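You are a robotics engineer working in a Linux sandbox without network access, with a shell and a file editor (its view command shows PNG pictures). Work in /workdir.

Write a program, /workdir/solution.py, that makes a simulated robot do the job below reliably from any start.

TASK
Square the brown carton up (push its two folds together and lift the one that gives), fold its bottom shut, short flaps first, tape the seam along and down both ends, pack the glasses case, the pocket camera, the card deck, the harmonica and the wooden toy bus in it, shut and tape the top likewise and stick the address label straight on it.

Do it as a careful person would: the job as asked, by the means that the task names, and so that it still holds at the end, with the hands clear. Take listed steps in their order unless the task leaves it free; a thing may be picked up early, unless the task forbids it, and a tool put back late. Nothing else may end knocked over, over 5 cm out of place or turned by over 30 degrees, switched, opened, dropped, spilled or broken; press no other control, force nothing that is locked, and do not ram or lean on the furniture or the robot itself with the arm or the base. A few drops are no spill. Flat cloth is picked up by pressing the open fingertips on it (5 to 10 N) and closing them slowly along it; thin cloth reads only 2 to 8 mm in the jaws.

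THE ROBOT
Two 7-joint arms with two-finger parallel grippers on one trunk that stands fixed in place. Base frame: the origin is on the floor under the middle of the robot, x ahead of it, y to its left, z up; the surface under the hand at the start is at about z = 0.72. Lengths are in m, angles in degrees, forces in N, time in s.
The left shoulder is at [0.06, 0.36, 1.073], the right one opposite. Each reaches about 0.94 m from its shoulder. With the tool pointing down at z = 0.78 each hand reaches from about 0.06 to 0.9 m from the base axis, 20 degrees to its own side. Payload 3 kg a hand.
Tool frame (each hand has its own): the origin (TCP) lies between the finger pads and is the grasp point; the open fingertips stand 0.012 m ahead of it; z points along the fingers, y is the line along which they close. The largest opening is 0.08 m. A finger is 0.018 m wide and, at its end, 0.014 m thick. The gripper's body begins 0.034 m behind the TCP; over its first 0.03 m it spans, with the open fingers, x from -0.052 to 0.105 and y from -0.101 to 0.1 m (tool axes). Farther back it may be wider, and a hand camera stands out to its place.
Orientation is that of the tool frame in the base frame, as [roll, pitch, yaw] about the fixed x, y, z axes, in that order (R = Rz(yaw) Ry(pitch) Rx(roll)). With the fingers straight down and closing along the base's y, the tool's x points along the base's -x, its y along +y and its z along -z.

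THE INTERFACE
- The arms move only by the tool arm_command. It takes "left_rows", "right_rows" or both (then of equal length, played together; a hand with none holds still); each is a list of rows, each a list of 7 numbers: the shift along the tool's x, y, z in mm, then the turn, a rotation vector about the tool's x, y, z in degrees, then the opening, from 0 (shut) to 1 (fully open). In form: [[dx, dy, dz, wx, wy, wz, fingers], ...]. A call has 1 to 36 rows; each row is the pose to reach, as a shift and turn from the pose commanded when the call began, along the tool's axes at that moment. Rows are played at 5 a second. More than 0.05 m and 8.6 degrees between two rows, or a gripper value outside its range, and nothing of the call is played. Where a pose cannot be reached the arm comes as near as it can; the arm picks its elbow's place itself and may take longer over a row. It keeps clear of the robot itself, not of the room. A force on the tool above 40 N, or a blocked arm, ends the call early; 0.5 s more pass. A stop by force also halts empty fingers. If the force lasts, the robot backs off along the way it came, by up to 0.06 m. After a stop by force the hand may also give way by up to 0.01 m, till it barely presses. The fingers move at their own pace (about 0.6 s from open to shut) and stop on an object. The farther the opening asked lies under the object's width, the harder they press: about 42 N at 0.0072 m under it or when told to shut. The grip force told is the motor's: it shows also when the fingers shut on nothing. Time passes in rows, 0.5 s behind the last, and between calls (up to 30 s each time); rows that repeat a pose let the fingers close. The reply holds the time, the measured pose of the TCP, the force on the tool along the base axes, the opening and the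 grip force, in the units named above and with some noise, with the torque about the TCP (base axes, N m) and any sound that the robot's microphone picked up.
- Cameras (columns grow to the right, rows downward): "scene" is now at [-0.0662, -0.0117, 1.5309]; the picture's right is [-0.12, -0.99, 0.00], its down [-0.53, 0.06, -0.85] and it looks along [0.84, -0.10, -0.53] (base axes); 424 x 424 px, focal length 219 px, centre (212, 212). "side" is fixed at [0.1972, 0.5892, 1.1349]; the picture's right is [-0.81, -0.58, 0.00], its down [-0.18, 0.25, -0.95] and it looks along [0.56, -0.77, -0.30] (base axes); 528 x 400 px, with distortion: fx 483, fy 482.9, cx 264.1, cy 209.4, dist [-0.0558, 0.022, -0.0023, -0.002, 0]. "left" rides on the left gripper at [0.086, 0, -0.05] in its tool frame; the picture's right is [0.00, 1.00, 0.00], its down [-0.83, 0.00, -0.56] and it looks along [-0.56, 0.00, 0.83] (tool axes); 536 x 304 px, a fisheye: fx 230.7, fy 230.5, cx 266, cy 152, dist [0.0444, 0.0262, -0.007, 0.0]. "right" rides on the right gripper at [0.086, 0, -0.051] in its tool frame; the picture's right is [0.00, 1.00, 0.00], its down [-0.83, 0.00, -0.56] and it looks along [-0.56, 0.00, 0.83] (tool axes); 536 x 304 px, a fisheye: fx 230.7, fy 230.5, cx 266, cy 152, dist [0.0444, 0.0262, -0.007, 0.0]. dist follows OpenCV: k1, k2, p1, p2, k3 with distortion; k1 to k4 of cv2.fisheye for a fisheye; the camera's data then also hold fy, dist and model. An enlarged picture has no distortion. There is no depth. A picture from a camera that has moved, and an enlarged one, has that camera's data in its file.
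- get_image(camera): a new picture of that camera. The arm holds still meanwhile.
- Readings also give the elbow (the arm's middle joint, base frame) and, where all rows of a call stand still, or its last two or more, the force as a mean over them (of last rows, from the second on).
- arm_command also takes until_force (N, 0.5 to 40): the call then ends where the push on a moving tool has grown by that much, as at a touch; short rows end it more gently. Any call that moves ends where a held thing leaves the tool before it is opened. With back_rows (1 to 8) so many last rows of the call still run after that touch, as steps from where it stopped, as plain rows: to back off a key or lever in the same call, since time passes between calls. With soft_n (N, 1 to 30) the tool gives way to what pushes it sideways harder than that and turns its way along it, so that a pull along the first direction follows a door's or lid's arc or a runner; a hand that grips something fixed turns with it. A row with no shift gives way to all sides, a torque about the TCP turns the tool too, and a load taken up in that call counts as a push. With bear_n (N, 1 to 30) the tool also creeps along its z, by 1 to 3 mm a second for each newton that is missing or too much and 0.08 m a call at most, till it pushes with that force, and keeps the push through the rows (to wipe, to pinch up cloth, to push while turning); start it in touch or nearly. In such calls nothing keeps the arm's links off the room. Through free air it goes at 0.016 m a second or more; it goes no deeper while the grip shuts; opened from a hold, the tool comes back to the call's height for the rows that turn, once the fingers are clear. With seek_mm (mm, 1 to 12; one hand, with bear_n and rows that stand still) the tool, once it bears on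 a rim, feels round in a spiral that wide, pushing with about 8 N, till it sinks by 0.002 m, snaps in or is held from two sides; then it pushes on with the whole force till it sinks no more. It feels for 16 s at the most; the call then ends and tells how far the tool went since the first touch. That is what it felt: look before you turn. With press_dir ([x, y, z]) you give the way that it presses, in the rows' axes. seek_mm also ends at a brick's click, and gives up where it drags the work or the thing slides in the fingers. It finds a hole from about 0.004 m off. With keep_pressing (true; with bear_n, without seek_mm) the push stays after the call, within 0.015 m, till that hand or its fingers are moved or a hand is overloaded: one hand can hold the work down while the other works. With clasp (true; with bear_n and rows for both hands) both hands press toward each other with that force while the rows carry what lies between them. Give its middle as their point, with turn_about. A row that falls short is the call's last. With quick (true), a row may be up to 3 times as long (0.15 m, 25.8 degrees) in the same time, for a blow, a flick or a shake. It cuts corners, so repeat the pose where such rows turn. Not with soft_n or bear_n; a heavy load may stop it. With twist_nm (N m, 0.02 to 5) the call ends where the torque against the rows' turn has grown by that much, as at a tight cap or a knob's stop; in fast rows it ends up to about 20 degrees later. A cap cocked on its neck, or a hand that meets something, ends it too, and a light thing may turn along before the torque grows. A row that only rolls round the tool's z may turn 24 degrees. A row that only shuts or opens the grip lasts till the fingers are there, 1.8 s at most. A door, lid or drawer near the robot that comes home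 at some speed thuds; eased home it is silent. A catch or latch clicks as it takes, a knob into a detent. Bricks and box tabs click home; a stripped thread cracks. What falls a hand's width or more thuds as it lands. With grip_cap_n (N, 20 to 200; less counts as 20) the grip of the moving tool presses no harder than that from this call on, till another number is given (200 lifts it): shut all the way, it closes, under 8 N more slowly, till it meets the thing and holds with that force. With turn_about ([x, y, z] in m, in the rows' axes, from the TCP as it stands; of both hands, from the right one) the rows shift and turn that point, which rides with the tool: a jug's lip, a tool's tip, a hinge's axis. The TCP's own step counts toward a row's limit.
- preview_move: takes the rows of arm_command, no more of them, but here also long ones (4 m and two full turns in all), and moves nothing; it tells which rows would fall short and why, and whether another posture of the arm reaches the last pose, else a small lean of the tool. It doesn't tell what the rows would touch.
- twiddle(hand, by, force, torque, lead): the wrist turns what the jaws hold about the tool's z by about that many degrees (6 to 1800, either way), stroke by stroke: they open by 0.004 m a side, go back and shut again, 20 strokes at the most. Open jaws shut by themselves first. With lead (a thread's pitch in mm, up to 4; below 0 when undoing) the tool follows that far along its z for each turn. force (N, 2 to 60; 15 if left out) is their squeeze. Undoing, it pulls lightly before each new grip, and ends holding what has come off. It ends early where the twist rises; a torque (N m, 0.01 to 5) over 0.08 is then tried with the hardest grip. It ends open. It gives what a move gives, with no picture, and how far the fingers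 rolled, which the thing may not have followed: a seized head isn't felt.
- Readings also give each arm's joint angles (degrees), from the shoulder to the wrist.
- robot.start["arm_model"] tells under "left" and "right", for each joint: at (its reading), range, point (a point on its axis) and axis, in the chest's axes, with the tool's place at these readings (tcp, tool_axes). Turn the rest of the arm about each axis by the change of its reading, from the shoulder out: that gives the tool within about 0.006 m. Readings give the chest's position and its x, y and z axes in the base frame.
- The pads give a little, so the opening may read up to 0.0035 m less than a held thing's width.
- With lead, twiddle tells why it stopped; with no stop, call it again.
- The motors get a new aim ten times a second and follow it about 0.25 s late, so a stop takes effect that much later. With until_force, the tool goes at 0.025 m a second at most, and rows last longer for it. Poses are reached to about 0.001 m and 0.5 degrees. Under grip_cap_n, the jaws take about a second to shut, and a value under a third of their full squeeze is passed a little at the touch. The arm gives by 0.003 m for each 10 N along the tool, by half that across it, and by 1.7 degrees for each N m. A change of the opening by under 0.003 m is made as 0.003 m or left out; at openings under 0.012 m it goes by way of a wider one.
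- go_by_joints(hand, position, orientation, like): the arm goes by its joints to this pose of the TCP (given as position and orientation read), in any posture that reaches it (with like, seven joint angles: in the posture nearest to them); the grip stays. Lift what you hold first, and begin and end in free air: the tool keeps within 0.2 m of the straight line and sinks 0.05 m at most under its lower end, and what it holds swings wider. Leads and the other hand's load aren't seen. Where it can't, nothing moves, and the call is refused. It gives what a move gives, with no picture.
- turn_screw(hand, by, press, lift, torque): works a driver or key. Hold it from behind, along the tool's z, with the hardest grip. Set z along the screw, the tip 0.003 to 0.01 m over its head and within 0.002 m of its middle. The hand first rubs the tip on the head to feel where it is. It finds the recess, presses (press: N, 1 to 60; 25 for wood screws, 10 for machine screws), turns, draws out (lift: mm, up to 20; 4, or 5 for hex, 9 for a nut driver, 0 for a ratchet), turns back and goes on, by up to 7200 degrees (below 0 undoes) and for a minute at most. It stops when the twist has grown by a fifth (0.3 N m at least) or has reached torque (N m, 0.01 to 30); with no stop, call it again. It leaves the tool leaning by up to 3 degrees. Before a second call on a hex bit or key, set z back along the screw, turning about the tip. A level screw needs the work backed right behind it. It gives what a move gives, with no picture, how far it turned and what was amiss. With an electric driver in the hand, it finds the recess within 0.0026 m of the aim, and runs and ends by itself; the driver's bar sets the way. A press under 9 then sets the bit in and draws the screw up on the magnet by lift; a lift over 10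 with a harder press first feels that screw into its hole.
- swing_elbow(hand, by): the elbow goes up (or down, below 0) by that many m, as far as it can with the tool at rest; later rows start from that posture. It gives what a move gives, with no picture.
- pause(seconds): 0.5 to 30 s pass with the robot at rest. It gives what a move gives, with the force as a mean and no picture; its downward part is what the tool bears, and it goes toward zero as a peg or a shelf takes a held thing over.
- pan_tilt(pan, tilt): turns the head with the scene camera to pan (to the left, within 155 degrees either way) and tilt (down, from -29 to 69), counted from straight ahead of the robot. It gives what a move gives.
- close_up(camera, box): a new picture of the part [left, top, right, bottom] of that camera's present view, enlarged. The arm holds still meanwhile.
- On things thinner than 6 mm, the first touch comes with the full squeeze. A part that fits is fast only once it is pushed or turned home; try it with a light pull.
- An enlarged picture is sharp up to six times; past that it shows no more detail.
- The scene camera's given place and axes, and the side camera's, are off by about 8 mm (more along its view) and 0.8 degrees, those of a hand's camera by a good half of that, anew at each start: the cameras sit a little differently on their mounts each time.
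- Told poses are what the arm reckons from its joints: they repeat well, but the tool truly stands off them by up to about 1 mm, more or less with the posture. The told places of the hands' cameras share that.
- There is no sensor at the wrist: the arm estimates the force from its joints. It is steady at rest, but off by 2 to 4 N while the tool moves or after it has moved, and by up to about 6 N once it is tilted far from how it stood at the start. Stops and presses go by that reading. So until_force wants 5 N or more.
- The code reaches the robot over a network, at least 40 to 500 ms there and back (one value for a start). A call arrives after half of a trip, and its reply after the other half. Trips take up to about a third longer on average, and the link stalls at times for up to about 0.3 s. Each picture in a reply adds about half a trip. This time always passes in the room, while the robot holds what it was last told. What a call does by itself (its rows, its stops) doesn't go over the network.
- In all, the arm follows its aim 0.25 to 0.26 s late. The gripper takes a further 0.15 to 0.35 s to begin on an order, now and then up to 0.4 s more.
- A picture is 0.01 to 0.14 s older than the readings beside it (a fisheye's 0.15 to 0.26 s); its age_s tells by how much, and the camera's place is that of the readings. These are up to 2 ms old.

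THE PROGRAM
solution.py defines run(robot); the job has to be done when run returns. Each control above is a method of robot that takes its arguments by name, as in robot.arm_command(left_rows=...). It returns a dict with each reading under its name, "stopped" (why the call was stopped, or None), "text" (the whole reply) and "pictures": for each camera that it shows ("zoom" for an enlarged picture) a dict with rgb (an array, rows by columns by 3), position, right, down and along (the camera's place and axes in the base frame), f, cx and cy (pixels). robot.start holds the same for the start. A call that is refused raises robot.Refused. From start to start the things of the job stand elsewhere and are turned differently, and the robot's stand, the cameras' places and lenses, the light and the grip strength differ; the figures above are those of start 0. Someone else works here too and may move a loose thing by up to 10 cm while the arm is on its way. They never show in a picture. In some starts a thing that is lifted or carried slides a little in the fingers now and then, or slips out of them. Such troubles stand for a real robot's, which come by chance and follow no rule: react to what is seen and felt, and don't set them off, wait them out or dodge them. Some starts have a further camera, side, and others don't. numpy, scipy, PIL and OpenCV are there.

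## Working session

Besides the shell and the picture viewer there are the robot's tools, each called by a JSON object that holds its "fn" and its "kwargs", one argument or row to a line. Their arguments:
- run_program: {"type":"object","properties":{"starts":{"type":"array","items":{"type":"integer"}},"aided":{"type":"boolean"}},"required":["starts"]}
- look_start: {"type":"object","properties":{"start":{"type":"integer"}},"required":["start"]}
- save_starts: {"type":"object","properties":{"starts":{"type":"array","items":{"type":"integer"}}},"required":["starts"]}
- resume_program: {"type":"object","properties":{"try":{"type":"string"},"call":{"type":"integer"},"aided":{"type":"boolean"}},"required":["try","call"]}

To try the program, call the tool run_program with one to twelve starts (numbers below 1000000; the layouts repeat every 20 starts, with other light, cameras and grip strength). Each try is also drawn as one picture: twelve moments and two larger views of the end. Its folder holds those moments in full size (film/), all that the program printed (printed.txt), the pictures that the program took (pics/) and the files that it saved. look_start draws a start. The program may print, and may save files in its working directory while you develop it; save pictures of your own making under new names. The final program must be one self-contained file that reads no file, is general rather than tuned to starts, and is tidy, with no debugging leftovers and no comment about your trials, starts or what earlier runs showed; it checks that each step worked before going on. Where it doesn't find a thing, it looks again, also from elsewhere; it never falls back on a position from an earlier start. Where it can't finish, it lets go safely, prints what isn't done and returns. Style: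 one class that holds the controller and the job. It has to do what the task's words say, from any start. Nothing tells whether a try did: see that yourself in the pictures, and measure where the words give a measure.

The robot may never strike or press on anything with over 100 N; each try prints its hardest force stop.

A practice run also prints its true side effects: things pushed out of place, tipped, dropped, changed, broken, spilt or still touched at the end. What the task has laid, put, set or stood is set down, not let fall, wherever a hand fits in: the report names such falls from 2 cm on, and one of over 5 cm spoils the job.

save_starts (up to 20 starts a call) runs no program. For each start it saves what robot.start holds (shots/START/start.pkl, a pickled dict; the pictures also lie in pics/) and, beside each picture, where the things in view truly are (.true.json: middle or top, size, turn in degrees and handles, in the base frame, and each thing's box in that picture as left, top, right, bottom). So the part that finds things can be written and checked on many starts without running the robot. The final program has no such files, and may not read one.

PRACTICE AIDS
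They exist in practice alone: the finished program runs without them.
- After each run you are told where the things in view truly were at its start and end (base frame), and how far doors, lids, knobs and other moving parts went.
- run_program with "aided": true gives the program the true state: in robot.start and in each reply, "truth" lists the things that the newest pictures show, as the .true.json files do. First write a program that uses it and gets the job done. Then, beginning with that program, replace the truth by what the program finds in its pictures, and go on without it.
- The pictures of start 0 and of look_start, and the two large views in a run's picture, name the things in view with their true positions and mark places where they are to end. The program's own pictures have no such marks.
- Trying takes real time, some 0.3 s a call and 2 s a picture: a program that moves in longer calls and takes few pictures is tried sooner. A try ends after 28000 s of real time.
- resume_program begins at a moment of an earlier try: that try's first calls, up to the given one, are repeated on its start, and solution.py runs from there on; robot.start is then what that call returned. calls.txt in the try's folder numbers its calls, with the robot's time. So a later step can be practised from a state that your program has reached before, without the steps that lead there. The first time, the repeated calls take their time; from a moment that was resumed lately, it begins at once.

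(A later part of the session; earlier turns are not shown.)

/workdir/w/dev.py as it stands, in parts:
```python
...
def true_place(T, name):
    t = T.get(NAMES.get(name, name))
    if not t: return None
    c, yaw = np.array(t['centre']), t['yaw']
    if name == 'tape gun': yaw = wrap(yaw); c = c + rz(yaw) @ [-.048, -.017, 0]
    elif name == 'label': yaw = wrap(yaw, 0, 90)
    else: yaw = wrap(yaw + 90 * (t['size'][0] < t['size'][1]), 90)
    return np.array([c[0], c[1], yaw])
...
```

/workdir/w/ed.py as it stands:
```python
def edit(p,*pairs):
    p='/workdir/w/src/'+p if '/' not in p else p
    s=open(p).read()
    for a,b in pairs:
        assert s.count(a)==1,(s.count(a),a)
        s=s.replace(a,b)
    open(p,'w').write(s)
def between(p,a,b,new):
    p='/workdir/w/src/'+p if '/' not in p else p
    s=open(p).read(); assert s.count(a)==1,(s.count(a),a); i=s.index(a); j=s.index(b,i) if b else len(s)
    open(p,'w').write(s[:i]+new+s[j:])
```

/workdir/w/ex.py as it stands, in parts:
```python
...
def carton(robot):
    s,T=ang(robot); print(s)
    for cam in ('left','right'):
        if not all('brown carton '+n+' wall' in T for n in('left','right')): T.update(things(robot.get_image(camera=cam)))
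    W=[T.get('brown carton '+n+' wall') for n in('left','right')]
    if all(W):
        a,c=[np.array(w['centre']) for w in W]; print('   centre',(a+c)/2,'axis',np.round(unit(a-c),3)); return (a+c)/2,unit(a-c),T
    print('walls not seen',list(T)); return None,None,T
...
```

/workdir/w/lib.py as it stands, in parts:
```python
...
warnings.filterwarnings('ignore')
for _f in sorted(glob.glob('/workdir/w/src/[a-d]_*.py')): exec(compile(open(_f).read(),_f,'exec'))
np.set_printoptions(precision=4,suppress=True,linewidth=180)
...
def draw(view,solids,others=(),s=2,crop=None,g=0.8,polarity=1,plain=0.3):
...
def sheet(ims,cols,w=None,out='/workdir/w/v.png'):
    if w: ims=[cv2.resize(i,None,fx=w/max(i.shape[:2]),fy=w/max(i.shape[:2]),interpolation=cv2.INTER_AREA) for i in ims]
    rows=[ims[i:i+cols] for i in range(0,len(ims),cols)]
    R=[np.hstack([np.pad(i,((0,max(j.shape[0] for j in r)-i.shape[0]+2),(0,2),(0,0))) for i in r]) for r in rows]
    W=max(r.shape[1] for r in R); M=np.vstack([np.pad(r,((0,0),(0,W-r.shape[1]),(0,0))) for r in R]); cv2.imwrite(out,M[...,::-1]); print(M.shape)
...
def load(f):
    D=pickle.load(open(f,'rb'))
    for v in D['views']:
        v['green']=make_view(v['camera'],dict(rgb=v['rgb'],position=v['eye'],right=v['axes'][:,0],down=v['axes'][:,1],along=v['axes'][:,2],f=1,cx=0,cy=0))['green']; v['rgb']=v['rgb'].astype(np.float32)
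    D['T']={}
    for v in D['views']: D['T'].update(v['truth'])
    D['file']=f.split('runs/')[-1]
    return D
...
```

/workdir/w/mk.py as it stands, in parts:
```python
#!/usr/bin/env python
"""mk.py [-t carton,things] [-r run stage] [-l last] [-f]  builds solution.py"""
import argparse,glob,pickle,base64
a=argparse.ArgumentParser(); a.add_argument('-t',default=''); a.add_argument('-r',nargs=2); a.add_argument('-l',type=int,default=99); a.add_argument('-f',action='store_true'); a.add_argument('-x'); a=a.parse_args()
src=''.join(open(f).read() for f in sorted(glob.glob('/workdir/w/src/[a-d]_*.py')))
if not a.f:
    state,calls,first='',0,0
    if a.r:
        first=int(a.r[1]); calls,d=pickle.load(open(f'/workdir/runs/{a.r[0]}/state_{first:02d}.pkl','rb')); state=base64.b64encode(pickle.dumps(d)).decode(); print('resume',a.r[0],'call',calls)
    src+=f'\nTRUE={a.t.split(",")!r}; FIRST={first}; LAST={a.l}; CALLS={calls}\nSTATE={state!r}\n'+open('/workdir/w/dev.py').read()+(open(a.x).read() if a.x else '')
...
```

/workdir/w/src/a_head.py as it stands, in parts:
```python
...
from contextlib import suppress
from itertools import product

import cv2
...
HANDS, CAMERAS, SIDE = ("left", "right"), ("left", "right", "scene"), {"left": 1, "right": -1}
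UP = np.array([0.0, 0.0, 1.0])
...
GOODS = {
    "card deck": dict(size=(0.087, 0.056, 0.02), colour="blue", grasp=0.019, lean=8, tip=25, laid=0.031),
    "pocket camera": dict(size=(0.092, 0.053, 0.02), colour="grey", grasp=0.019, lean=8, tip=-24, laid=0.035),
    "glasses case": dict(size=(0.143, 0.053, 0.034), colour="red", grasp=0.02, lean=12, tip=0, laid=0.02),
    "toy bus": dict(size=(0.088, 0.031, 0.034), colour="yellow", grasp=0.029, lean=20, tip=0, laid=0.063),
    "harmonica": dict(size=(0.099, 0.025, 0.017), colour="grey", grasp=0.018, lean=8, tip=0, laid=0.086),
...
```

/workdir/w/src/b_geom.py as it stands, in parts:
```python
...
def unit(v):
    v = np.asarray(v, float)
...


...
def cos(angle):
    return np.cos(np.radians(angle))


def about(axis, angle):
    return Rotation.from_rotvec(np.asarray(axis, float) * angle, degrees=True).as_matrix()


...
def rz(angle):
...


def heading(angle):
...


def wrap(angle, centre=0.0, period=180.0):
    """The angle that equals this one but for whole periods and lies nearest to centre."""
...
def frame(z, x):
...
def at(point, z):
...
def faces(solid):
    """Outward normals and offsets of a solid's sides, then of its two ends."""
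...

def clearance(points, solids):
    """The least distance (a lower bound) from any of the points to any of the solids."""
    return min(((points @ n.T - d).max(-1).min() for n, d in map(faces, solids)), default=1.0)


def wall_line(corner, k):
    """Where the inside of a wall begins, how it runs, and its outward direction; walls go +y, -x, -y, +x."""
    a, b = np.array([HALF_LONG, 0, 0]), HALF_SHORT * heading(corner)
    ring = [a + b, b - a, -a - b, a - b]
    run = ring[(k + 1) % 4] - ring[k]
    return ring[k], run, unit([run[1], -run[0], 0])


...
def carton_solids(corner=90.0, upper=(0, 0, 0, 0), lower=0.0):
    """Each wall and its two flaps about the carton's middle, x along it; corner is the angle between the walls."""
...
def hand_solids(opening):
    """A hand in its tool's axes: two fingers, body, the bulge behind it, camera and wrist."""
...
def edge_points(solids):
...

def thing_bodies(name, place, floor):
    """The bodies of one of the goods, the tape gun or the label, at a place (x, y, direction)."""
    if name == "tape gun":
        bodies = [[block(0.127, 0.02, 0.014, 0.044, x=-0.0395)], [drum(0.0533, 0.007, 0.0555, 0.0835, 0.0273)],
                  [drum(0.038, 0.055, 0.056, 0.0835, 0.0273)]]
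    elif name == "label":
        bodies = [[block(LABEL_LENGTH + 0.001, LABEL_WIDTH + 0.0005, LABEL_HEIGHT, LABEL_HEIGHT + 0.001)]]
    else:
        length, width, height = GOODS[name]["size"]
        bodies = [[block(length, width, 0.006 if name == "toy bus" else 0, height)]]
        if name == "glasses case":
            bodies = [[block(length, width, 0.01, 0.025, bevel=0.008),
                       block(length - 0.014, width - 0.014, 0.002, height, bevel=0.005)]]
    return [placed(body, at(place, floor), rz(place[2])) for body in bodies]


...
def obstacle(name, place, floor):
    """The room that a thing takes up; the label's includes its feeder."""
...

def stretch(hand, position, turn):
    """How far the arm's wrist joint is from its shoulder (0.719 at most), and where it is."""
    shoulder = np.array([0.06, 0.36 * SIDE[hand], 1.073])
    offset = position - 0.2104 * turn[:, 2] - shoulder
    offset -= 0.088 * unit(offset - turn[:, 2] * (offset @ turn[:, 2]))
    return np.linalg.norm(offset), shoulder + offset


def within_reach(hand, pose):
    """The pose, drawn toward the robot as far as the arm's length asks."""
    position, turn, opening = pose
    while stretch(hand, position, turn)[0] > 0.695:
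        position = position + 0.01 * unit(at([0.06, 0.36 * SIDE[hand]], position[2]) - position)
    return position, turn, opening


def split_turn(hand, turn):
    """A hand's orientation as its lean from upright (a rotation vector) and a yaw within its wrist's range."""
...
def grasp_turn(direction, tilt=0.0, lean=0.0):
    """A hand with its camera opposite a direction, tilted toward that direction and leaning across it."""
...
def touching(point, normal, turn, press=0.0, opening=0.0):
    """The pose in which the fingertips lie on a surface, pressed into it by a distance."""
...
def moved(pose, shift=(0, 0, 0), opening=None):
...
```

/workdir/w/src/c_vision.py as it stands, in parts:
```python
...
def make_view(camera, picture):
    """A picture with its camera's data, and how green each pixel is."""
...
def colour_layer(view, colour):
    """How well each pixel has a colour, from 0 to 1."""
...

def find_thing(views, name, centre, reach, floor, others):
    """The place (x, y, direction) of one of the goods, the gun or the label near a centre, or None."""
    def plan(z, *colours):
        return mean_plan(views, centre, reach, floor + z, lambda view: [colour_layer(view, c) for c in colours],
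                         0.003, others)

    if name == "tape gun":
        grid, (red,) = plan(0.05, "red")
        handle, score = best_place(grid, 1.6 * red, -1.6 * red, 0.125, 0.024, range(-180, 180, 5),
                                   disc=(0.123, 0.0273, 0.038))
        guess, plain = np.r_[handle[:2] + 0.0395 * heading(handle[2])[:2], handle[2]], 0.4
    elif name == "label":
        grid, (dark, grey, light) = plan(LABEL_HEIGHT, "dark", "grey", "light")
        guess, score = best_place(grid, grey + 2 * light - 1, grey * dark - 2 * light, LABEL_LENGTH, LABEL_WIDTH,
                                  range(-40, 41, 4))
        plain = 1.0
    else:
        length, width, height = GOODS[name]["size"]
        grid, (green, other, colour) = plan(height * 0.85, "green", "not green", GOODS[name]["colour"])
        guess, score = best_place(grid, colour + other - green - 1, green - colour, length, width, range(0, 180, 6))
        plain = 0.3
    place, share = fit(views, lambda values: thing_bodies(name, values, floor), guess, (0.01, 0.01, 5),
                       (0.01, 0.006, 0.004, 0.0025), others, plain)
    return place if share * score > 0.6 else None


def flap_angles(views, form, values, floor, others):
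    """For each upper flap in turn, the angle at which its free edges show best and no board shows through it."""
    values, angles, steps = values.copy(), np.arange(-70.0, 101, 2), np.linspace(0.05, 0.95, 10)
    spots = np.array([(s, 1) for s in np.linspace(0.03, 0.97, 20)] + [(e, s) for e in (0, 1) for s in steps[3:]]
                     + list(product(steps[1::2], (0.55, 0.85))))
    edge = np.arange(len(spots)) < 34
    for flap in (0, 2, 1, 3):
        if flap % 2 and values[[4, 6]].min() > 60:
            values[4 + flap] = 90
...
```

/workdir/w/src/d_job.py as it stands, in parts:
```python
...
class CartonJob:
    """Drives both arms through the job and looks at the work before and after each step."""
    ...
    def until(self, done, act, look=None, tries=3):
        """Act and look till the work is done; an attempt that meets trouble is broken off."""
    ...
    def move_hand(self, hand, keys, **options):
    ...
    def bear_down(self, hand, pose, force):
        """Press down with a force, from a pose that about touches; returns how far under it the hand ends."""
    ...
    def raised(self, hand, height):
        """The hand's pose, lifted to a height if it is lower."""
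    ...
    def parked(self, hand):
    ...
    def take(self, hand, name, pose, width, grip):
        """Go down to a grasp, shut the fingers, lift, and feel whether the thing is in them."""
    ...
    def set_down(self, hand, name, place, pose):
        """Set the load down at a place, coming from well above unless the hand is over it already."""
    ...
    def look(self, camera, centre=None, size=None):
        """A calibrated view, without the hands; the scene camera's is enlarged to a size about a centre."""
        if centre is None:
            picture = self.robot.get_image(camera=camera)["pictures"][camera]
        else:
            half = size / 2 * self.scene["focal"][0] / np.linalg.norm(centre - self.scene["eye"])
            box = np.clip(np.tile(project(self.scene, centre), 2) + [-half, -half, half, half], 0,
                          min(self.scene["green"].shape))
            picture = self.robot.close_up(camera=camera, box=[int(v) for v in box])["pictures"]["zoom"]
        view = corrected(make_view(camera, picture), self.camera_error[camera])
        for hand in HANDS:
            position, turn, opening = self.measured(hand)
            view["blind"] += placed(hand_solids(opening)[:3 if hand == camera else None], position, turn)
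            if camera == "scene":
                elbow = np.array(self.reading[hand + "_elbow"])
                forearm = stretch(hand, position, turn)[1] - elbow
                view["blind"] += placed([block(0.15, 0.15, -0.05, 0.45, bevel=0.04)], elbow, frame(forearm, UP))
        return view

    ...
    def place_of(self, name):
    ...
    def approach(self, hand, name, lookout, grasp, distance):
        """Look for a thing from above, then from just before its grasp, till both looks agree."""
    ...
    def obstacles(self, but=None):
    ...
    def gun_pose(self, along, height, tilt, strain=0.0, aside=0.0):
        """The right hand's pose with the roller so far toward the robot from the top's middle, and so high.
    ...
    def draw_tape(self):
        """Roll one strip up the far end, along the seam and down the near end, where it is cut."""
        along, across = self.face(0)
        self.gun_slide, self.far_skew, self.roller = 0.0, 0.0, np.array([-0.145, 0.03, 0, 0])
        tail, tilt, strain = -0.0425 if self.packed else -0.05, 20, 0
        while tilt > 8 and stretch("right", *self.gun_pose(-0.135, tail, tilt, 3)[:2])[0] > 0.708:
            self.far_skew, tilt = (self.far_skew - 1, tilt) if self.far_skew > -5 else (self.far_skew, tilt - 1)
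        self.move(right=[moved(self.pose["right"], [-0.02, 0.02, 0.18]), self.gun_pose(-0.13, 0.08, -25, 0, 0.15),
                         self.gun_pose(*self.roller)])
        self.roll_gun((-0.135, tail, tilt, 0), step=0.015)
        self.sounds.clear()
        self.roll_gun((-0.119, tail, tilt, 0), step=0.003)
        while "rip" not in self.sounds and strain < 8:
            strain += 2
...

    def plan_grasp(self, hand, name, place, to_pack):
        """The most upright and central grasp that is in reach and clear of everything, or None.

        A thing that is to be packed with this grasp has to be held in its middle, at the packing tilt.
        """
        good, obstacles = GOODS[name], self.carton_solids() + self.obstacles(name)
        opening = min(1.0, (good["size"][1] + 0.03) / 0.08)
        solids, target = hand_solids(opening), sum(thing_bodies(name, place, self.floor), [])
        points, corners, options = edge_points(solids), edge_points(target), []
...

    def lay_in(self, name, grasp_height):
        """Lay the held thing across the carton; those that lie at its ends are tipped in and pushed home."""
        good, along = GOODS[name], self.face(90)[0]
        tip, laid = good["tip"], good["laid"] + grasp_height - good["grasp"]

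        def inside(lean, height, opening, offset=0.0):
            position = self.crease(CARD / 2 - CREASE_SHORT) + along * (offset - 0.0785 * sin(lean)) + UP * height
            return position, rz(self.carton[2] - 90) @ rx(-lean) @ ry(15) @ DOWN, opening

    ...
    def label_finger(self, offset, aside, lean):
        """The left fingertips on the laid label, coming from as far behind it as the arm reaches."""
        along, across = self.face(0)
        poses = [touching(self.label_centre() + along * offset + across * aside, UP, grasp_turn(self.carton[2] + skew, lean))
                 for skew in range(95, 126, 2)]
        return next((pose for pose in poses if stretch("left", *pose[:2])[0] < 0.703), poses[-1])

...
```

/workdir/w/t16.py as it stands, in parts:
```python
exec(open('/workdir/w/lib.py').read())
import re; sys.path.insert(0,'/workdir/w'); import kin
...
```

```bash
cd /workdir; cat > /tmp/e1.py <<'EOF'
import sys; sys.path.insert(0,'/workdir/w')
from ed import *
edit('a_head.py',("from itertools import product\n","from functools import lru_cache\nfrom itertools import product\n"))
edit('b_geom.py',
("    return Rotation.from_rotvec(np.asarray(axis, float) * angle, degrees=True).as_matrix()","    return cv2.Rodrigues(np.asarray(axis, float) * np.radians(angle))[0]"))
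between('b_geom.py','def clearance(points, solids):','def wall_line','''def planes_of(solids):
    """The faces of several solids in one array [solid, face, normal and offset]."""
    planes = [np.column_stack(faces(solid)) for solid in solids]
    return np.array([np.resize(each, (max(map(len, planes)), 4)) for each in planes])


def clearance(points, planes):
    """How far each point is from the nearest solid (a lower bound)."""
    return (planes[..., :3] @ points.T - planes[..., 3:]).max(1).min(0)


''')
between('b_geom.py','def thing_bodies(','def thing_bodies(','''@lru_cache
def hand_points(opening):
    """Points on the edges of the fingers, and of the rest of the hand."""
    solids = hand_solids(opening)
    return edge_points(solids[:2]), edge_points(solids[2:])


''')
between('b_geom.py','def stretch(','def within_reach(','''def shoulder(hand):
    return np.array([0.06, 0.36 * SIDE[hand], 1.073])


def wrist(position, turn, towards):
    """The wrist joint's place, which is offset from the hand's axis toward a point, and the offset's direction."""
    base, z = position - 0.2104 * turn[:, 2], turn[:, 2]
    offset = unit(towards - base - z * ((towards - base) @ z))
    return base + 0.088 * offset, offset


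def stretch(hand, position, turn):
    """How far the arm's wrist joint is from its shoulder; 0.719 at most."""
    return np.linalg.norm(wrist(position, turn, shoulder(hand))[0] - shoulder(hand))


def wrist_housing(hand, position, turn):
    """Points along the wrist's motor, which sticks out to one side, with the elbow on top."""
    arm = wrist(position, turn, shoulder(hand))[0] - shoulder(hand)
    along = np.linalg.norm(arm) / 2 - 0.0238 / np.linalg.norm(arm)
    elbow = shoulder(hand) + frame(arm, UP) @ [np.sqrt(max(0.327 ** 2 - along ** 2, 0)), 0, along]
    joint, offset = wrist(position, turn, elbow)
    return joint + np.outer([0, 0.04, 0.08], np.cross(turn[:, 2], offset))


def strain_of(hand, position, turn):
    """What it costs the arm to come down to a pose; infinite where it can't."""
    length = max(stretch(hand, position + UP * rise, turn) for rise in (0, 0.07))
    if length > 0.7145 or abs(split_turn(hand, turn)[3] + 30 * SIDE[hand]) > 155:
        return np.inf
    return 600 * max(length - 0.695, 0)


def finger_room(pose, planes, part=0):
    """How near the fingers (part 1: the rest of the hand) come to solids on the way down to a pose."""
    position, turn, opening = pose
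    points = hand_points(opening)[part] @ turn.T + position
    return clearance(np.vstack([points + UP * rise for rise in (0, 0.03, 0.07)]), planes).min()


def crowding(hand, pose, planes, margin):
    """What it costs that the wrist, the hand and the fingers come near to solids; infinite within a margin."""
    cost = 0.0
    for room, least, ample in ((lambda: clearance(wrist_housing(hand, *pose[:2]), planes).min(), 0.063, 0.07),
                               (lambda: finger_room(pose, planes), 0.0, 0.006),
                               (lambda: finger_room(pose, planes, 1), 0.003, 0.012)):
        distance = room()
        if distance < least + margin:
            return np.inf
        cost += 2500 * max(ample - distance, 0)
    return cost


''')
edit('b_geom.py',
("    while stretch(hand, position, turn)[0] > 0.695:\n        position = position + 0.01 * unit(at([0.06, 0.36 * SIDE[hand]], position[2]) - position)",
 "    while stretch(hand, position, turn) > 0.695:\n        position = position + 0.01 * unit(at(shoulder(hand), position[2]) - position)"))
edit('d_job.py',
("forearm = stretch(hand, position, turn)[1] - elbow","forearm = wrist(position, turn, elbow)[0] - elbow"),
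("*self.gun_pose(-0.135, tail, tilt, 3)[:2])[0] > 0.708","*self.gun_pose(-0.135, tail, tilt, 3)[:2]) > 0.708"),
('stretch("left", *pose[:2])[0] < 0.703','stretch("left", *pose[:2]) < 0.703'))
between('d_job.py','    def plan_grasp(','    def lay_in(','''    def surroundings(self, name):
        return planes_of(self.carton_solids() + self.obstacles(name))

    def plan_grasp(self, hand, name, place, to_pack=False, margin=0.0):
        """The most upright and central grasp that is in reach and clear of everything, or None.

        A thing that is to be packed with this grasp has to be held in its middle, at the packing tilt.
        """
        good, others, target = GOODS[name], self.surroundings(name), sum(thing_bodies(name, place, self.floor), [])
        opening = min(1.0, (good["size"][1] + 0.03) / 0.08)
        points, corners, own = np.vstack(hand_points(opening)), edge_points(target), planes_of(target)
        leans, options = {0, 4, -4, 8, -8, good["lean"], -good["lean"]}, []
        choices = ([15], [0], [0]) if to_pack else ([15, 0, 30, 38, 45, 52, -20], range(-24, 25, 6), [0, 0.1, 0.2, 0.3])
        for flip, lean, tilt, skew, offset in product((0, 180), leans, *choices):
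            direction = wrap(place[2], 90 * SIDE[hand]) + flip
            turn = grasp_turn(direction + skew, tilt, lean)
            height = max(good["grasp"], 0.003 - (points @ turn[2]).min())
            position = at(place, self.floor + height) + heading(direction) * offset * good["size"][0]
            options.append((abs(lean) + abs(tilt - 15) / 4 + abs(skew) / 2 + flip / 60 + 50 * offset,
                            (position, turn, opening)))
        best, least, inner = None, np.inf, planes_of(hand_solids(opening))
        for cost, pose in sorted(options, key=lambda option: option[0]):
            if cost < least:
                cost += strain_of(hand, *pose[:2])
            if cost < least:
                room = min(clearance((corners - pose[0]) @ pose[1], inner).min(), finger_room(pose, own))
                cost += 2500 * max(0.006 - room, 0) + crowding(hand, pose, others, margin) if room > 0 else np.inf
                cost += 30 * sum(np.linalg.norm(pose[0] - p) < 0.012 and np.allclose(pose[1], turn, atol=0.1)
                                 for p, turn, _ in self.stopped_grasps)
            if cost < least:
                best, least = pose, cost
        return best

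    def plan_drag(self, hand, name, place):
        """The pose in which shut fingers press on a thing, and the shift that slides it into the open; or None.

        The press has to act on the board within the thing's base, or it tips. Fingers that trail would slip.
        """
        size, others = np.array(GOODS[name]["size"]), self.surroundings(name)
        points, options = edge_points(obstacle(name, place, self.floor)), []
        start = clearance(points, others)
        for angle, distance in product(range(0, 360, 30), (0.025, 0.045, 0.065)):
            shift = heading(place[2] + angle) * distance
            rooms = np.array([clearance(points + shift * part, others) for part in np.linspace(0.2, 1, 5)])
            spread = np.abs((points + shift - at(self.board, 0)) @ rz(self.board[2]))[:, :2].max(0)
            gain = np.mean(np.minimum(rooms[-1], 0.07) - np.minimum(start, 0.07)) - 0.15 * shift[0]
            if gain > 0.003 and rooms.min() > min(start.min(), 0.004) - 0.001 and np.all(spread < self.board[3:] / 2):
                options.append((-gain, angle, shift))
        for _, angle, shift in sorted(options, key=lambda option: option[0]):
            best, least = None, np.inf
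            for along, across, yaw, tilt in product((-0.25, 0, 0.25), (-0.3, 0, 0.3), range(0, 360, 45), (0, 20, 35)):
                turn, contact = grasp_turn(place[2] + yaw, tilt), size * [along, across, 1]
                lever = np.abs(contact + heading(angle) * 0.7 * size[2])[:2] / size[:2]
                cost = 30 * lever.sum() + tilt / 4 + abs(split_turn(hand, turn)[3]) / 60
                if cost < least and np.all(lever < (0.3, 0.5)) and tilt * cos(yaw - angle) < 11:
                    top = at(place, self.floor) + rz(place[2]) @ contact - heading(place[2] + yaw) * 0.008 * (tilt > 0)
                    poses = [touching(top + shift * part, UP, turn) for part in (0, 0.5, 1)]
                    cost += max(strain_of(hand, *pose[:2]) + crowding(hand, pose, others, 0.0) for pose in poses)
                    if cost < least:
                        best, least = poses[0], cost
            if best:
                return *best, shift
        return None

    def aim(self, hand, name, plan):
        """Bring a hand to one of the goods; returns what plan gives for the place where the thing then lies."""
        def planned():
            pose = plan(hand, name, self.places[name])
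            if pose is None:
                raise RuntimeError("no clear way to the " + name)
            return pose

        def lookout(place):
            position, turn = planned()[:2]
            return at(position, self.floor + 0.26), turn, 1.0

        other = HANDS[hand == "left"]
        self.move_hand(other, moved(self.parked(other), [0, 0.16, -0.08] if other == "left" else [0, 0, 0]))
        self.approach(hand, name, lookout, planned, 0.11)
        return planned()

    def drag_clear(self, name):
        """Slide a thing into the open by a fingertip on its top."""
        hand = next((hand for hand in HANDS if self.plan_drag(hand, name, self.places[name])), "left")
        *pose, shift = self.aim(hand, name, self.plan_drag)
        self.move_hand(hand, moved(pose, UP * 0.05))
        self.move_hand(hand, moved(pose, UP * 0.008), step=0.01, until_force=10)
        self.bear_down(hand, pose, 6)
        self.shift(hand, shift, step=0.004)
        self.shift(hand, UP * 0.07)
        self.move_hand(hand, self.raised(hand, self.floor + 0.26))
        self.places[name] = self.places[name] + shift

    def bring_over(self, hand, name):
        """Set a thing down where the right hand can take it for packing."""
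        position, turn, opening = self.aim(hand, name, self.plan_grasp)
        place, width, others = self.places[name], GOODS[name]["size"][1], self.surroundings(name)
        front = self.board[0] - self.board[3] / 2 + width / 2 + 0.012
        spots = [np.array([front + x, y, 100.0]) for x in np.arange(0, 0.2, 0.01) for y in np.arange(0.0, 0.2, 0.01)]
        for spot in sorted(spots, key=lambda spot: np.hypot(spot[0] - 0.58, spot[1] - 0.09)):
            if (clearance(edge_points(obstacle(name, spot, self.floor + 0.002)), others).min() > 0.02
                    and self.plan_grasp("right", name, spot, True, 0.003)):
                break
        else:
            raise RuntimeError("no room to hand the %s over" % name)
        swing = rz(wrap(spot[2] - np.degrees(np.arctan2(turn[1, 1], turn[0, 1])) + 90))
        end = at(spot, position[2]) + swing @ at(position[:2] - place[:2], 0), swing @ turn, opening
        self.take(hand, name, (position, turn, opening), width, 20)
        if place[1] > self.carton[1] + 0.15:
            self.move_hand(hand, moved(end, UP * 0.06, 0.0))
        else:
            self.move_hand(hand, self.raised(hand, self.floor + 0.26))
        self.set_down(hand, name, spot, end)

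    def pack(self, name):
        def attempt():
            place = self.place_of(name)
            if not self.plan_grasp("right", name, place, True, 0.002):
                hand = next((hand for hand in HANDS if self.plan_grasp(hand, name, place, False, 0.002)), None)
                if hand is None:
                    return self.drag_clear(name)
                self.bring_over(hand, name)
            pose = self.aim("right", name, lambda *where: self.plan_grasp(*where, to_pack=True))
            self.take("right", name, pose, GOODS[name]["size"][1], 20)
            self.lay_in(name, pose[0][2] - self.floor)

        self.until(lambda: name in self.packed, attempt, tries=9)

''')
EOF
cp -r w/src /tmp/src_082; python /tmp/e1.py
cat > w/t17.py <<'EOF'
"""feasibility map: t17.py run stage name [step]"""
exec(open('/workdir/w/lib.py').read())
D=pickle.load(open('/workdir/runs/%s/state_%02d.pkl'%(sys.argv[1],int(sys.argv[2])),'rb'))[1]; n=sys.argv[3]; step=float(sys.argv[4]) if len(sys.argv)>4 else .02
j=CartonJob.__new__(CartonJob); j.__dict__.update(D); j.stopped_grasps=[]; p0=j.places[n].copy(); print(n,p0,j.carton[:3],j.board); t=time.process_time()
def code(p,depth=0):
    if j.plan_grasp('right',n,p,True,.002): return 'P'
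    for h in HANDS:
        if j.plan_grasp(h,n,p,False,.002): return h[0]
    if depth>2: return 'X'
    for h in HANDS:
        d=j.plan_drag(h,n,p)
        if d: DR.append((np.round(p,3),h,np.round(d[3][:2],3),np.round(split_turn(h,d[1])),np.round((d[0]-at(p,j.floor)),3))); return 'd'+code(p+d[3],depth+1)
    return 'X'
R=np.arange(-.1,.101,step); DR=[]
for dx in R[::-1]:
    row='%.3f '%(p0[0]+dx)
    for dy in R[::-1]:
        p=p0+[dx,dy,0]; pts=edge_points(obstacle(n,p,j.floor))
        off=np.any(np.abs((pts-at(j.board,0))@rz(j.board[2]))[:,:2].max(0)>j.board[3:]/2+.01)
        row+='%-4s'%('' if np.hypot(dx,dy)>.1001 else '#' if clearance(pts,j.surroundings(n)).min()<.002 else '~' if off else code(p))
    print(row,flush=True)
print('      '+''.join('%-4d'%round((p0[1]+dy)*100) for dy in R[::-1]),'%.0fs'%(time.process_time()-t))
for d in DR[:int(sys.argv[5]) if len(sys.argv)>5 else 0]: print(*d)
EOF
export OMP_NUM_THREADS=1; (timeout 550 python w/t17.py 082_start12 13 "toy bus" .0175 8 > /tmp/m1.txt 2>&1 & timeout 550 python w/t17.py 082_start12 12 "glasses case" .02 4 > /tmp/m2.txt 2>&1; wait); cat /tmp/m1.txt /tmp/m2.txt
```

```text
toy bus [ 0.6956 -0.4665 90.0708] [ 0.6886 -0.2286 90.7312] [ 0.7348 -0.211   0.1872  0.3768  0.9372]
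0.788                 #   #   #   #                   
0.771         X   dr  X   X   X   #   #   #           
0.753     dr  dP  dP  X   ddr ddP #   #   #           
0.736     dr  dP  dP  dP  dP  dP  #   #   #   #       
0.718 #   dr  dP  dP  r   r   r   r   #   #   #       
0.701 #   r   r   r   P   P   P   P   P   #   #       
0.683 #   r   r   r   P   P   P   P   P   P   #       
0.666 #   r   r   r   P   P   P   P   P   P   P       
0.648     r   r   r   P   P   P   P   P   P   P       
0.631     r   r   r   P   P   P   P   P   P           
0.613             P   P   P   P   P   P               
0.596                                                 
      -37 -39 -41 -43 -44 -46 -48 -50 -51 -53 -55 -57  147s
[ 0.771 -0.426 90.071] right [-0.065 -0.   ] [ 0. -0.  0. 90.] [0.009 0.022 0.046]
[ 0.753 -0.391 90.071] right [-0.065 -0.   ] [ 0. -0.  0. 90.] [ 0.009 -0.022  0.046]
[ 0.753 -0.409 90.071] right [-0.056 -0.033] [ 0. -0.  0. 90.] [0.009 0.    0.046]
[ 0.753 -0.426 90.071] right [-0.056 -0.033] [ 0. -0.  0. 90.] [0.009 0.022 0.046]
[ 0.753 -0.461 90.071] right [-0.013  0.022] [ 0. -0.  0.  0.] [ 0.    -0.022  0.046]
[ 0.741 -0.44  90.071] right [-0.065 -0.   ] [ 0. -0.  0.  0.] [ 0.009 -0.022  0.046]
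[ 0.753 -0.479 90.071] right [-0.033  0.056] [ 0. -0.  0.  0.] [0.    0.    0.046]
[ 0.721 -0.423 90.071] right [-0.056 -0.033] [ 0. -0.  0. 90.] [0.009 0.022 0.046]
glasses case [ 0.8687  0.1196 90.4369] [ 0.6882 -0.2285 90.7083] [ 0.7348 -0.211   0.1872  0.3768  0.9372]
0.969                     ~                       
0.949         ~   ~   ~   ~   ~   ~   ~           
0.929     ~   ~   ~   ~   ~   ~   ~   ~   ~       
0.909     ~   ~   ~   ~   ~   ~   ~   ~   ~       
0.889     ~   l   l   l   l   l   l   l   l       
0.869 ~   ~   l   l   l   l   l   l   l   l   l   
0.849     ~   l   l   l   l   l   l   l   l       
0.829     ~   l   l   l   l   l   l   l   l       
0.809     ~   l   l   l   l   l   l   l   l       
0.789         l   l   l   l   l   l   P           
0.769                     l                       
      22  20  18  16  14  12  10  8   6   4   2    9s
```

```bash
cd /workdir; cat > /tmp/e2.py <<'EOF'
import sys; sys.path.insert(0,'/workdir/w')
from ed import *
between('d_job.py','            for along, across, yaw, tilt in product((-0.25','            if best:','''            for along, across, yaw, tilt in product((-0.25, 0, 0.25), (-0.55, -0.3, 0, 0.3, 0.55), range(0, 360, 90),
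                                                    (0, 10, 20, 35)):
                tip, turn = size * [along, across, 1], grasp_turn(place[2] + yaw, tilt)
                contact = np.clip(tip + heading(yaw) * 0.008 * (tilt > 0), -0.45 * size, 0.45 * size)
                lever = np.abs(contact + heading(angle) * 0.7 * size[2])[:2] / size[:2]
                cost = 30 * lever.sum() + 10 * abs(across) + tilt / 4 + abs(split_turn(hand, turn)[3]) / 60
                if cost < least and np.all(lever < (0.3, 0.5)) and tilt * cos(yaw - angle) < 11:
                    top = at(place, self.floor) + rz(place[2]) @ tip
                    poses = [touching(top + shift * part, UP, turn) for part in (0, 0.5, 1)]
                    cost += max(strain_of(hand, *pose[:2]) + crowding(hand, pose, others, 0.0) for pose in poses)
                    if cost < least:
                        best, least = poses[0], cost
''')
EOF
python /tmp/e2.py
cat > w/t18.py <<'EOF'
exec(open('/workdir/w/t17.py').read().split("R=np.arange")[0])
for x,y in [(.753,-.444),(.753,-.461),(.76,-.45),(.765,-.47),(.765,-.49),(.771,-.444),(.771,-.461),(.771,-.479),(.771,-.409),(.765,-.39)]:
    DR=[]; t=time.process_time(); print(x,y,code(np.array([x,y,90.])),'%.0fs'%(time.process_time()-t))
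    for d in DR: print('    ',*d)
EOF
export OMP_NUM_THREADS=1; timeout 550 python w/t18.py 082_start12 13 "toy bus"
```

```text
toy bus [ 0.6956 -0.4665 90.0708] [ 0.6886 -0.2286 90.7312] [ 0.7348 -0.211   0.1872  0.3768  0.9372]
0.753 -0.444 X 6s
0.753 -0.461 ddr 12s
     [ 0.753 -0.461 90.   ] right [-0.012  0.022] [ 0. -0.  0.  0.] [ 0.    -0.022  0.046]
     [ 0.74  -0.439 90.   ] right [-0.065  0.   ] [ 0. -0.  0.  0.] [ 0.009 -0.022  0.046]
0.76 -0.45 ddP 9s
     [ 0.76 -0.45 90.  ] right [0.    0.025] [ 0. -0.  0.  0.] [-0.009 -0.022  0.046]
     [ 0.76  -0.425 90.   ] right [-0.056 -0.033] [ 0. -0.  0. 90.] [0.017 0.022 0.046]
0.765 -0.47 ddP 9s
     [ 0.765 -0.47  90.   ] right [0.    0.045] [ 0. -0.  0.  0.] [-0.017 -0.022  0.046]
     [ 0.765 -0.425 90.   ] right [-0.056 -0.033] [ 0. -0.  0. 90.] [0.017 0.022 0.046]
0.765 -0.49 ddP 9s
     [ 0.765 -0.49  90.   ] right [0.    0.065] [ 0. -0.  0.  0.] [-0.017 -0.022  0.046]
     [ 0.765 -0.425 90.   ] right [-0.056 -0.033] [ 0. -0.  0. 90.] [0.017 0.022 0.046]
0.771 -0.444 X 5s
0.771 -0.461 dX 10s
     [ 0.771 -0.461 90.   ] right [0.    0.025] [ 0. -0.  0.  0.] [-0.017 -0.022  0.046]
0.771 -0.479 dX 9s
     [ 0.771 -0.479 90.   ] right [0.    0.045] [ 0. -0.  0.  0.] [-0.017 -0.022  0.046]
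0.771 -0.409 X 6s
0.765 -0.39 X 9s
```

```bash
cd /workdir; cat > /tmp/e2.py <<'EOF'
import sys; sys.path.insert(0,'/workdir/w')
from ed import *
between('d_job.py','        for _, angle, shift in sorted(options','        return None\n\n    def aim','''        leans = [(0, 0), *product((8, 20, 35), range(0, 360, 90))]
        for _, angle, shift in sorted(options, key=lambda option: option[0]):
            best, least = None, np.inf
            for along, across, (lean, toward) in product((0, -0.29, 0.29), (0, -0.3, 0.3, -0.55, 0.55), leans):
                tip = size * [along, across, 1]
                contact = np.clip(tip + heading(toward) * 0.009 * (lean > 0), -0.45 * size, 0.45 * size)
                lever = np.abs(contact + heading(angle) * 0.7 * size[2])[:2] / size[:2]
                for yaw in range(0, 360, 90) if np.all(lever < (0.3, 0.5)) and lean * cos(toward - angle) < 11 else ():
                    turn = about(heading(place[2] + toward + 90), lean) @ grasp_turn(place[2] + yaw)
                    poses = [touching(at(place, self.floor) + rz(place[2]) @ tip + shift * part, UP, turn)
                             for part in (0, 0.5, 1)]
                    cost = 30 * lever.sum() + 10 * abs(across) + lean / 4 + abs(split_turn(hand, turn)[3]) / 60
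                    for pose in poses:
                        cost += (strain_of(hand, *pose[:2]) + crowding(hand, pose, others, 0.0)) / 3 if cost < least else 0
                    if cost < least:
                        best, least = poses[0], cost
            if best:
                return *best, shift
''')
EOF
python /tmp/e2.py
export OMP_NUM_THREADS=1; timeout 550 python w/t18.py 082_start12 13 "toy bus"
```

```text
toy bus [ 0.6956 -0.4665 90.0708] [ 0.6886 -0.2286 90.7312] [ 0.7348 -0.211   0.1872  0.3768  0.9372]
0.753 -0.444 dP 3s
     [ 0.753 -0.444 90.   ] right [-0.065  0.   ] [ 0. -0.  0. 90.] [0.009 0.026 0.046]
0.753 -0.461 ddP 9s
     [ 0.753 -0.461 90.   ] right [-0.022  0.039] [ 0. -0.  0.  0.] [ 0.    -0.026  0.046]
     [ 0.73  -0.422 90.   ] right [-0.056 -0.033] [ 0. -0.  0. 90.] [0.009 0.    0.046]
0.76 -0.45 ddP 8s
     [ 0.76 -0.45 90.  ] right [0.    0.025] [ 0. -0.  0.  0.] [-0.009 -0.026  0.046]
     [ 0.76  -0.425 90.   ] right [-0.056 -0.033] [ 0. -0.  0. 90.] [0.017 0.026 0.046]
0.765 -0.47 ddP 7s
     [ 0.765 -0.47  90.   ] right [0.    0.045] [ 0. -0.  0.  0.] [-0.017 -0.026  0.046]
     [ 0.765 -0.425 90.   ] right [-0.056 -0.033] [ 0. -0.  0. 90.] [0.017 0.026 0.046]
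0.765 -0.49 ddP 7s
     [ 0.765 -0.49  90.   ] right [0.    0.065] [-0. -8.  0.  0.] [-0.019 -0.026  0.047]
     [ 0.765 -0.425 90.   ] right [-0.056 -0.033] [ 0. -0.  0. 90.] [0.017 0.026 0.046]
0.771 -0.444 X 4s
0.771 -0.461 dX 7s
     [ 0.771 -0.461 90.   ] right [0.    0.025] [ 0. -0.  0.  0.] [-0.017 -0.026  0.046]
0.771 -0.479 dX 7s
     [ 0.771 -0.479 90.   ] right [0.    0.045] [ 0. -0.  0.  0.] [-0.017 -0.026  0.046]
0.771 -0.409 X 5s
0.765 -0.39 X 8s
```

```bash
cd /workdir; python w/mk.py -r 082_start18 13 -l 13
```

```text
resume 082_start18 call 429
```

{"fn": "resume_program", "kwargs": {
  "try": "082_start18",
  "call": 429,
  "aided": true
}}

```text
start 18: the program ran to its end; ended at 1386 s after 137 calls; force stops 0; side effects: none; picture: runs/084_start18/film.png
truly, at the start (base frame, m): brown carton middle [0.711, -0.101, 0.731], turned -91.0 degrees; glasses case middle [0.879, 0.127, 0.746], turned -91.0 degrees; brown carton inside top [0.666, -0.1, 0.812], turned -91.0 degrees; pocket camera middle [0.78, 0.203, 0.743], turned -91.0 degrees; card deck middle [0.778, 0.082, 0.738], turned -91.0 degrees; harmonica middle [0.669, 0.13, 0.739], turned -91.0 degrees; wooden toy bus middle [0.696, -0.456, 0.746], turned -91.0 degrees; address label middle [0.826, -0.467, 0.804], turned -91.0 degrees; top bedroom chest drawer middle [0.15, -0.771, 1.037], slid to 0.0 (shut 0.0, open 0.313); second bedroom chest drawer middle [0.15, -0.771, 0.816], slid to 0.0 (shut 0.0, open 0.313); small soap dish middle [0.785, 0.43, 0.732], turned -90.0 degrees; brown carton left bottom flap middle [0.624, -0.07, 0.737], turned to 0.0 degrees (shut 90.0, open 0.0)
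truly, at the end (base frame, m): brown carton middle [0.607, -0.226, 0.781], turned 92.0 degrees; glasses case middle [0.688, -0.228, 0.75], turned 2.0 degrees; brown carton inside top [0.689, -0.223, 0.737], turned 92.0 degrees; pocket camera middle [0.687, -0.144, 0.75], turned -179.0 degrees; card deck middle [0.691, -0.306, 0.746], turned 0.0 degrees; harmonica middle [0.669, 0.13, 0.739], turned -91.0 degrees; wooden toy bus middle [0.765, -0.466, 0.746], turned -89.0 degrees; address label middle [0.826, -0.467, 0.804], turned -91.0 degrees; brown carton right top flap middle [0.686, -0.114, 0.869], turned to 0.2 degrees (shut 90.0, open 0.0); brown carton left top flap middle [0.692, -0.338, 0.869], turned to 0.0 degrees (shut 90.0, open 0.0); brown carton front top flap middle [0.583, -0.226, 0.865], turned to -36.1 degrees (shut 90.0, open 0.0); brown carton right wall middle [0.686, -0.114, 0.781], turned to 92.0 degrees (shut 90.0, open 0.0); brown carton left wall middle [0.692, -0.338, 0.781], turned to 92.0 degrees (shut 90.0, open 0.0); brown carton back top flap middle [0.795, -0.226, 0.865], turned to -36.6 degrees (shut 90.0, open 0.0); brown carton right bottom flap middle [0.685, -0.155, 0.734], turned to 89.8 degrees (shut 90.0, open 0.0); brown carton back wall middle [0.771, -0.226, 0.781], turned to 88.0 degrees (shut 90.0, open 0.0)
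truly, parts that move: top bedroom chest drawer slides from 0 (shut) to 313 (open) mm: 0 at the start, 0 to 0 on the way, 0 at the end; second bedroom chest drawer slides from 0 (shut) to 313 (open) mm: 0 at the start, 0 to 0 on the way, 0 at the end; brown carton left bottom flap turns from 90 (shut) to 0 (open) degrees: 0 at the start, 0 to 143.7 on the way, 89.8 at the end; brown carton right bottom flap turns from 90 (shut) to 0 (open) degrees: -0 at the start, -0 to 144.4 on the way, 89.8 at the end; brown carton right wall turns from 90 (shut) to 0 (open) degrees: 2 at the start, 2 to 134.1 on the way, 92 at the end; brown carton back bottom flap turns from 90 (shut) to 0 (open) degrees: 0 at the start, 0 to 90.3 on the way, 90.1 at the end; brown carton back wall turns from 90 (shut) to 0 (open) degrees: 178 at the start, 45.9 to 178 on the way, 88 at the end; brown carton left wall turns from 90 (shut) to 0 (open) degrees: 2 at the start, 2 to 99.9 on the way, 92 at the end
Trying again: no clear way to the toy bus
Trying again: no clear way to the toy bus
Trying again: no clear way to the toy bus
Trying again: no clear way to the toy bus
Trying again: no clear way to the toy bus
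Trying again: no clear way to the toy bus
Trying again: no clear way to the toy bus
Trying again: no clear way to the toy bus
Trying again: no clear way to the toy bus
Gave up (no clear way to the toy bus). Not done: pack the toy bus.
```

```bash
cd /workdir; grep -E "found|FOUND" runs/084_start18/log.txt | head -3 | cut -c1-140; cat > w/t19.py <<'EOF'
exec(open('/workdir/w/t17.py').read().split("R=np.arange")[0])
print(j.places); name=n; place=p0; self=j
size, others = np.array(GOODS[name]["size"]), self.surroundings(name)
points=edge_points(obstacle(name, place, self.floor)); start=clearance(points,others); print('start',start.min())
for angle, distance in product(range(0, 360, 30), (0.025, 0.045, 0.065)):
    shift = heading(place[2] + angle) * distance
    rooms = np.array([clearance(points + shift * part, others) for part in np.linspace(0.2, 1, 5)])
    gain = np.mean(np.minimum(rooms[-1], 0.07) - np.minimum(start, 0.07)) - 0.15 * shift[0]
    if gain>-.002: print(angle,distance,'%.4f %.4f'%(gain,rooms.min()))
for across in (.3,.55):
  for lean in (0,8,20):
    turn=about(heading(place[2]+180),lean)@grasp_turn(place[2]-90)
    pose=touching(at(place,j.floor)+rz(place[2])@(size*[-.29,across,1]),UP,turn)
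    print(across,lean,pose[0],clearance(wrist_housing('right',*pose[:2]),others).min(),finger_room(pose,others),finger_room(pose,others,1))
EOF
OMP_NUM_THREADS=1 python w/t19.py 082_start18 13 "toy bus"
```

```text
   found toy bus [ 0.7615 -0.4666 84.3247] ERR [-3.5 -0.6 -6.7] 
   found tape gun [ 0.6805 -0.6127 -1.4942] ERR [-1.2  0.4 -0.5] 
toy bus [ 0.7644 -0.4674 90.5551] [ 0.6883 -0.2272 91.6249] [ 0.738  -0.2018 -0.8851  0.3772  0.9394]
{'label': array([ 0.8242, -0.4683, -0.7736]), 'toy bus': array([ 0.7644, -0.4674, 90.5551]), 'harmonica': array([ 0.667 ,  0.1292, 88.7002]), 'tape gun': array([ 0.6804, -0.6143, -0.9312])}
start 0.00725588093099383
0 0.025 0.0029 0.0074
0 0.045 0.0060 0.0075
0 0.065 0.0020 0.0076
30 0.025 0.0132 0.0099
30 0.045 0.0224 0.0119
30 0.065 0.0236 0.0140
60 0.025 0.0200 0.0116
60 0.045 0.0332 0.0152
60 0.065 0.0437 0.0187
90 0.025 0.0188 0.0123
90 0.045 0.0313 0.0163
90 0.065 0.0452 0.0202
120 0.025 0.0122 0.0081
120 0.045 0.0190 -0.0021
120 0.065 0.0276 -0.0015
150 0.025 0.0019 -0.0012
150 0.045 0.0026 -0.0184
150 0.065 0.0020 -0.0240
0.3 0 [ 0.7554 -0.493   0.7752] 0.0771696283255866 -0.0014969155678423718 0.0030000000000001137
0.3 8 [ 0.7537 -0.493   0.7763] 0.06686247779743937 -0.0017242679244412473 0.00686669729187428
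0.3 20 [ 0.7513 -0.493   0.7776] 0.0488558691795582 -0.0012186494423581662 0.01082848499924749
0.55 0 [ 0.7476 -0.4931  0.7752] 0.07716938282053742 0.005694465312856001 0.0030000000000001137
0.55 8 [ 0.7459 -0.4931  0.7763] 0.0669083804445415 0.0060236480991174846 0.00686669729187428
0.55 20 [ 0.7435 -0.4931  0.7776] 0.048515510655321115 0.006529266581200455 0.010900111823302194
```

```bash
cd /workdir; ls runs/084_start18/*find*; cat > w/t20.py <<'EOF'
exec(open('/workdir/w/lib.py').read())
ims=[]
for f in sys.argv[1:]:
    D=pickle.load(open(f,'rb')); n=D['name']; j=CartonJob.__new__(CartonJob); j.__dict__.update({k:D[k] for k in('floor','form','carton','places','board')})
    V=[]
    for v in D['views']:
        g=make_view(v['camera'],dict(rgb=v['rgb'],position=v['eye'],right=v['axes'][:,0],down=v['axes'][:,1],along=v['axes'][:,2],f=1,cx=0,cy=0))
        V.append(dict(v,rgb=g['rgb'],green=g['green']))
    O=j.carton_solids()+j.obstacles(n); p=find_thing(V,n,D['centre'],D['reach'],j.floor,O); print(n,p,V[0]['eye'])
    if p is None: p=j.places[n]
    for v in V: ims.append(draw(v,thing_bodies(n,p,j.floor),O,s=5,crop=120))
sheet(ims,3)
EOF
OMP_NUM_THREADS=1 python w/t20.py $(ls runs/084_start18/*find* | head -1)
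```

```text
runs/084_start18/v062_find.pkl
runs/084_start18/v063_find.pkl
toy bus [ 0.7615 -0.4666 84.3247] [ 0.6674 -0.4886  1.0348]
(395, 607, 3)
```

View /workdir/w/v.png

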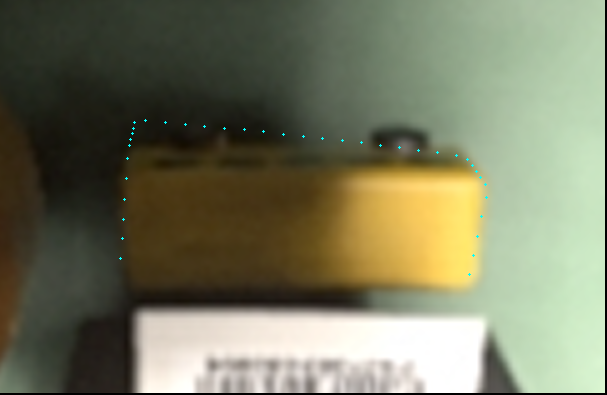

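```bash
cd /workdir; cat > w/t21.py <<'EOF'
"""compare find_thing variants on saved find views: t21.py name"""
exec(open('/workdir/w/lib.py').read())
name=sys.argv[1]; src=open('/workdir/w/src/c_vision.py').read(); i=src.index('def find_thing'); src=src[i:src.index('def flap_angles')]
old=find_thing
var=src.replace("        plain = 0.3\n","        plain = 0.3\n        views=[dict(view,green=1-colour_layer(view,GOODS[name]['colour'])) for view in views]\n"); exec(var); new=find_thing
exec(var.replace("plain = 0.3","plain = 0.1")); new2=find_thing
E=[]
for f in sorted(glob.glob('/workdir/runs/08[124]*/v*_find.pkl')):
    D=pickle.load(open(f,'rb'))
    if D['name']!=name: continue
    j=CartonJob.__new__(CartonJob); j.__dict__.update({k:D[k] for k in('floor','form','carton','places','board')}); V=[]; T={}
    for v in D['views']:
        g=make_view(v['camera'],dict(rgb=v['rgb'],position=v['eye'],right=v['axes'][:,0],down=v['axes'][:,1],along=v['axes'][:,2],f=1,cx=0,cy=0)); V.append(dict(v,rgb=g['rgb'],green=g['green'])); T.update(v['truth'])
    t=true_place(T,name)
    if t is None: continue
    O=j.carton_solids()+j.obstacles(name); e=[]
    for fn in (old,new,new2):
        p=fn(V,name,D['centre'],D['reach'],j.floor,O); e.append([np.nan]*3 if p is None else [*(p-t)[:2]*1e3,wrap((p-t)[2])])
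    E.append(e)
    if not np.abs(e).max()<3.5: print(f[14:30],D['stage'],len(V),np.round(np.ravel(e),1))
E=np.array(E); print(len(E),'rms',np.round(np.sqrt(np.nanmean(E**2,0)).ravel(),2),'nan',np.isnan(E[...,0]).sum(0))
EOF
OMP_NUM_THREADS=1 timeout 550 python w/t21.py "toy bus"
```

```text
081_start8/v046_ 13 1 [ 0.7  0.8 -0.4  0.5  4.1 -0.5  0.5  0.8 -0.5]
081_start8/v051_ 13 1 [-0.5  0.9  0.5 -0.7  3.5 -0.4 -0.7  3.5 -0.7]
081_start8/v066_ 13 1 [-0.5  0.1 -0.  -0.6  3.8  0.  -0.5  0.3 -0.1]
082_start13/v009 6 1 [-1.  -9.  -0.1 -1.  -9.  -0.1 -1.  -9.3 -0.1]
082_start20/v009 6 1 [-0.2 -6.6 -0.8  0.1  2.1 -0.7  0.1  2.2 -0.7]
082_start6/v046_ 13 1 [-0.  -1.5 -0.   0.  -4.5 -0.1 -0.1 -1.4 -0. ]
082_start6/v049_ 13 2 [ 0.4 -3.6 -0.6  0.3 -3.6 -0.6  0.4 -3.6 -0.6]
084_start18/v062 13 1 [-3.5 -0.6 -6.7 -2.2 -0.3 -4.9  nan  nan  nan]
82 rms [0.96 1.81 0.86 0.93 1.98 0.7  0.89 1.76 0.46] nan [0 0 1]
```

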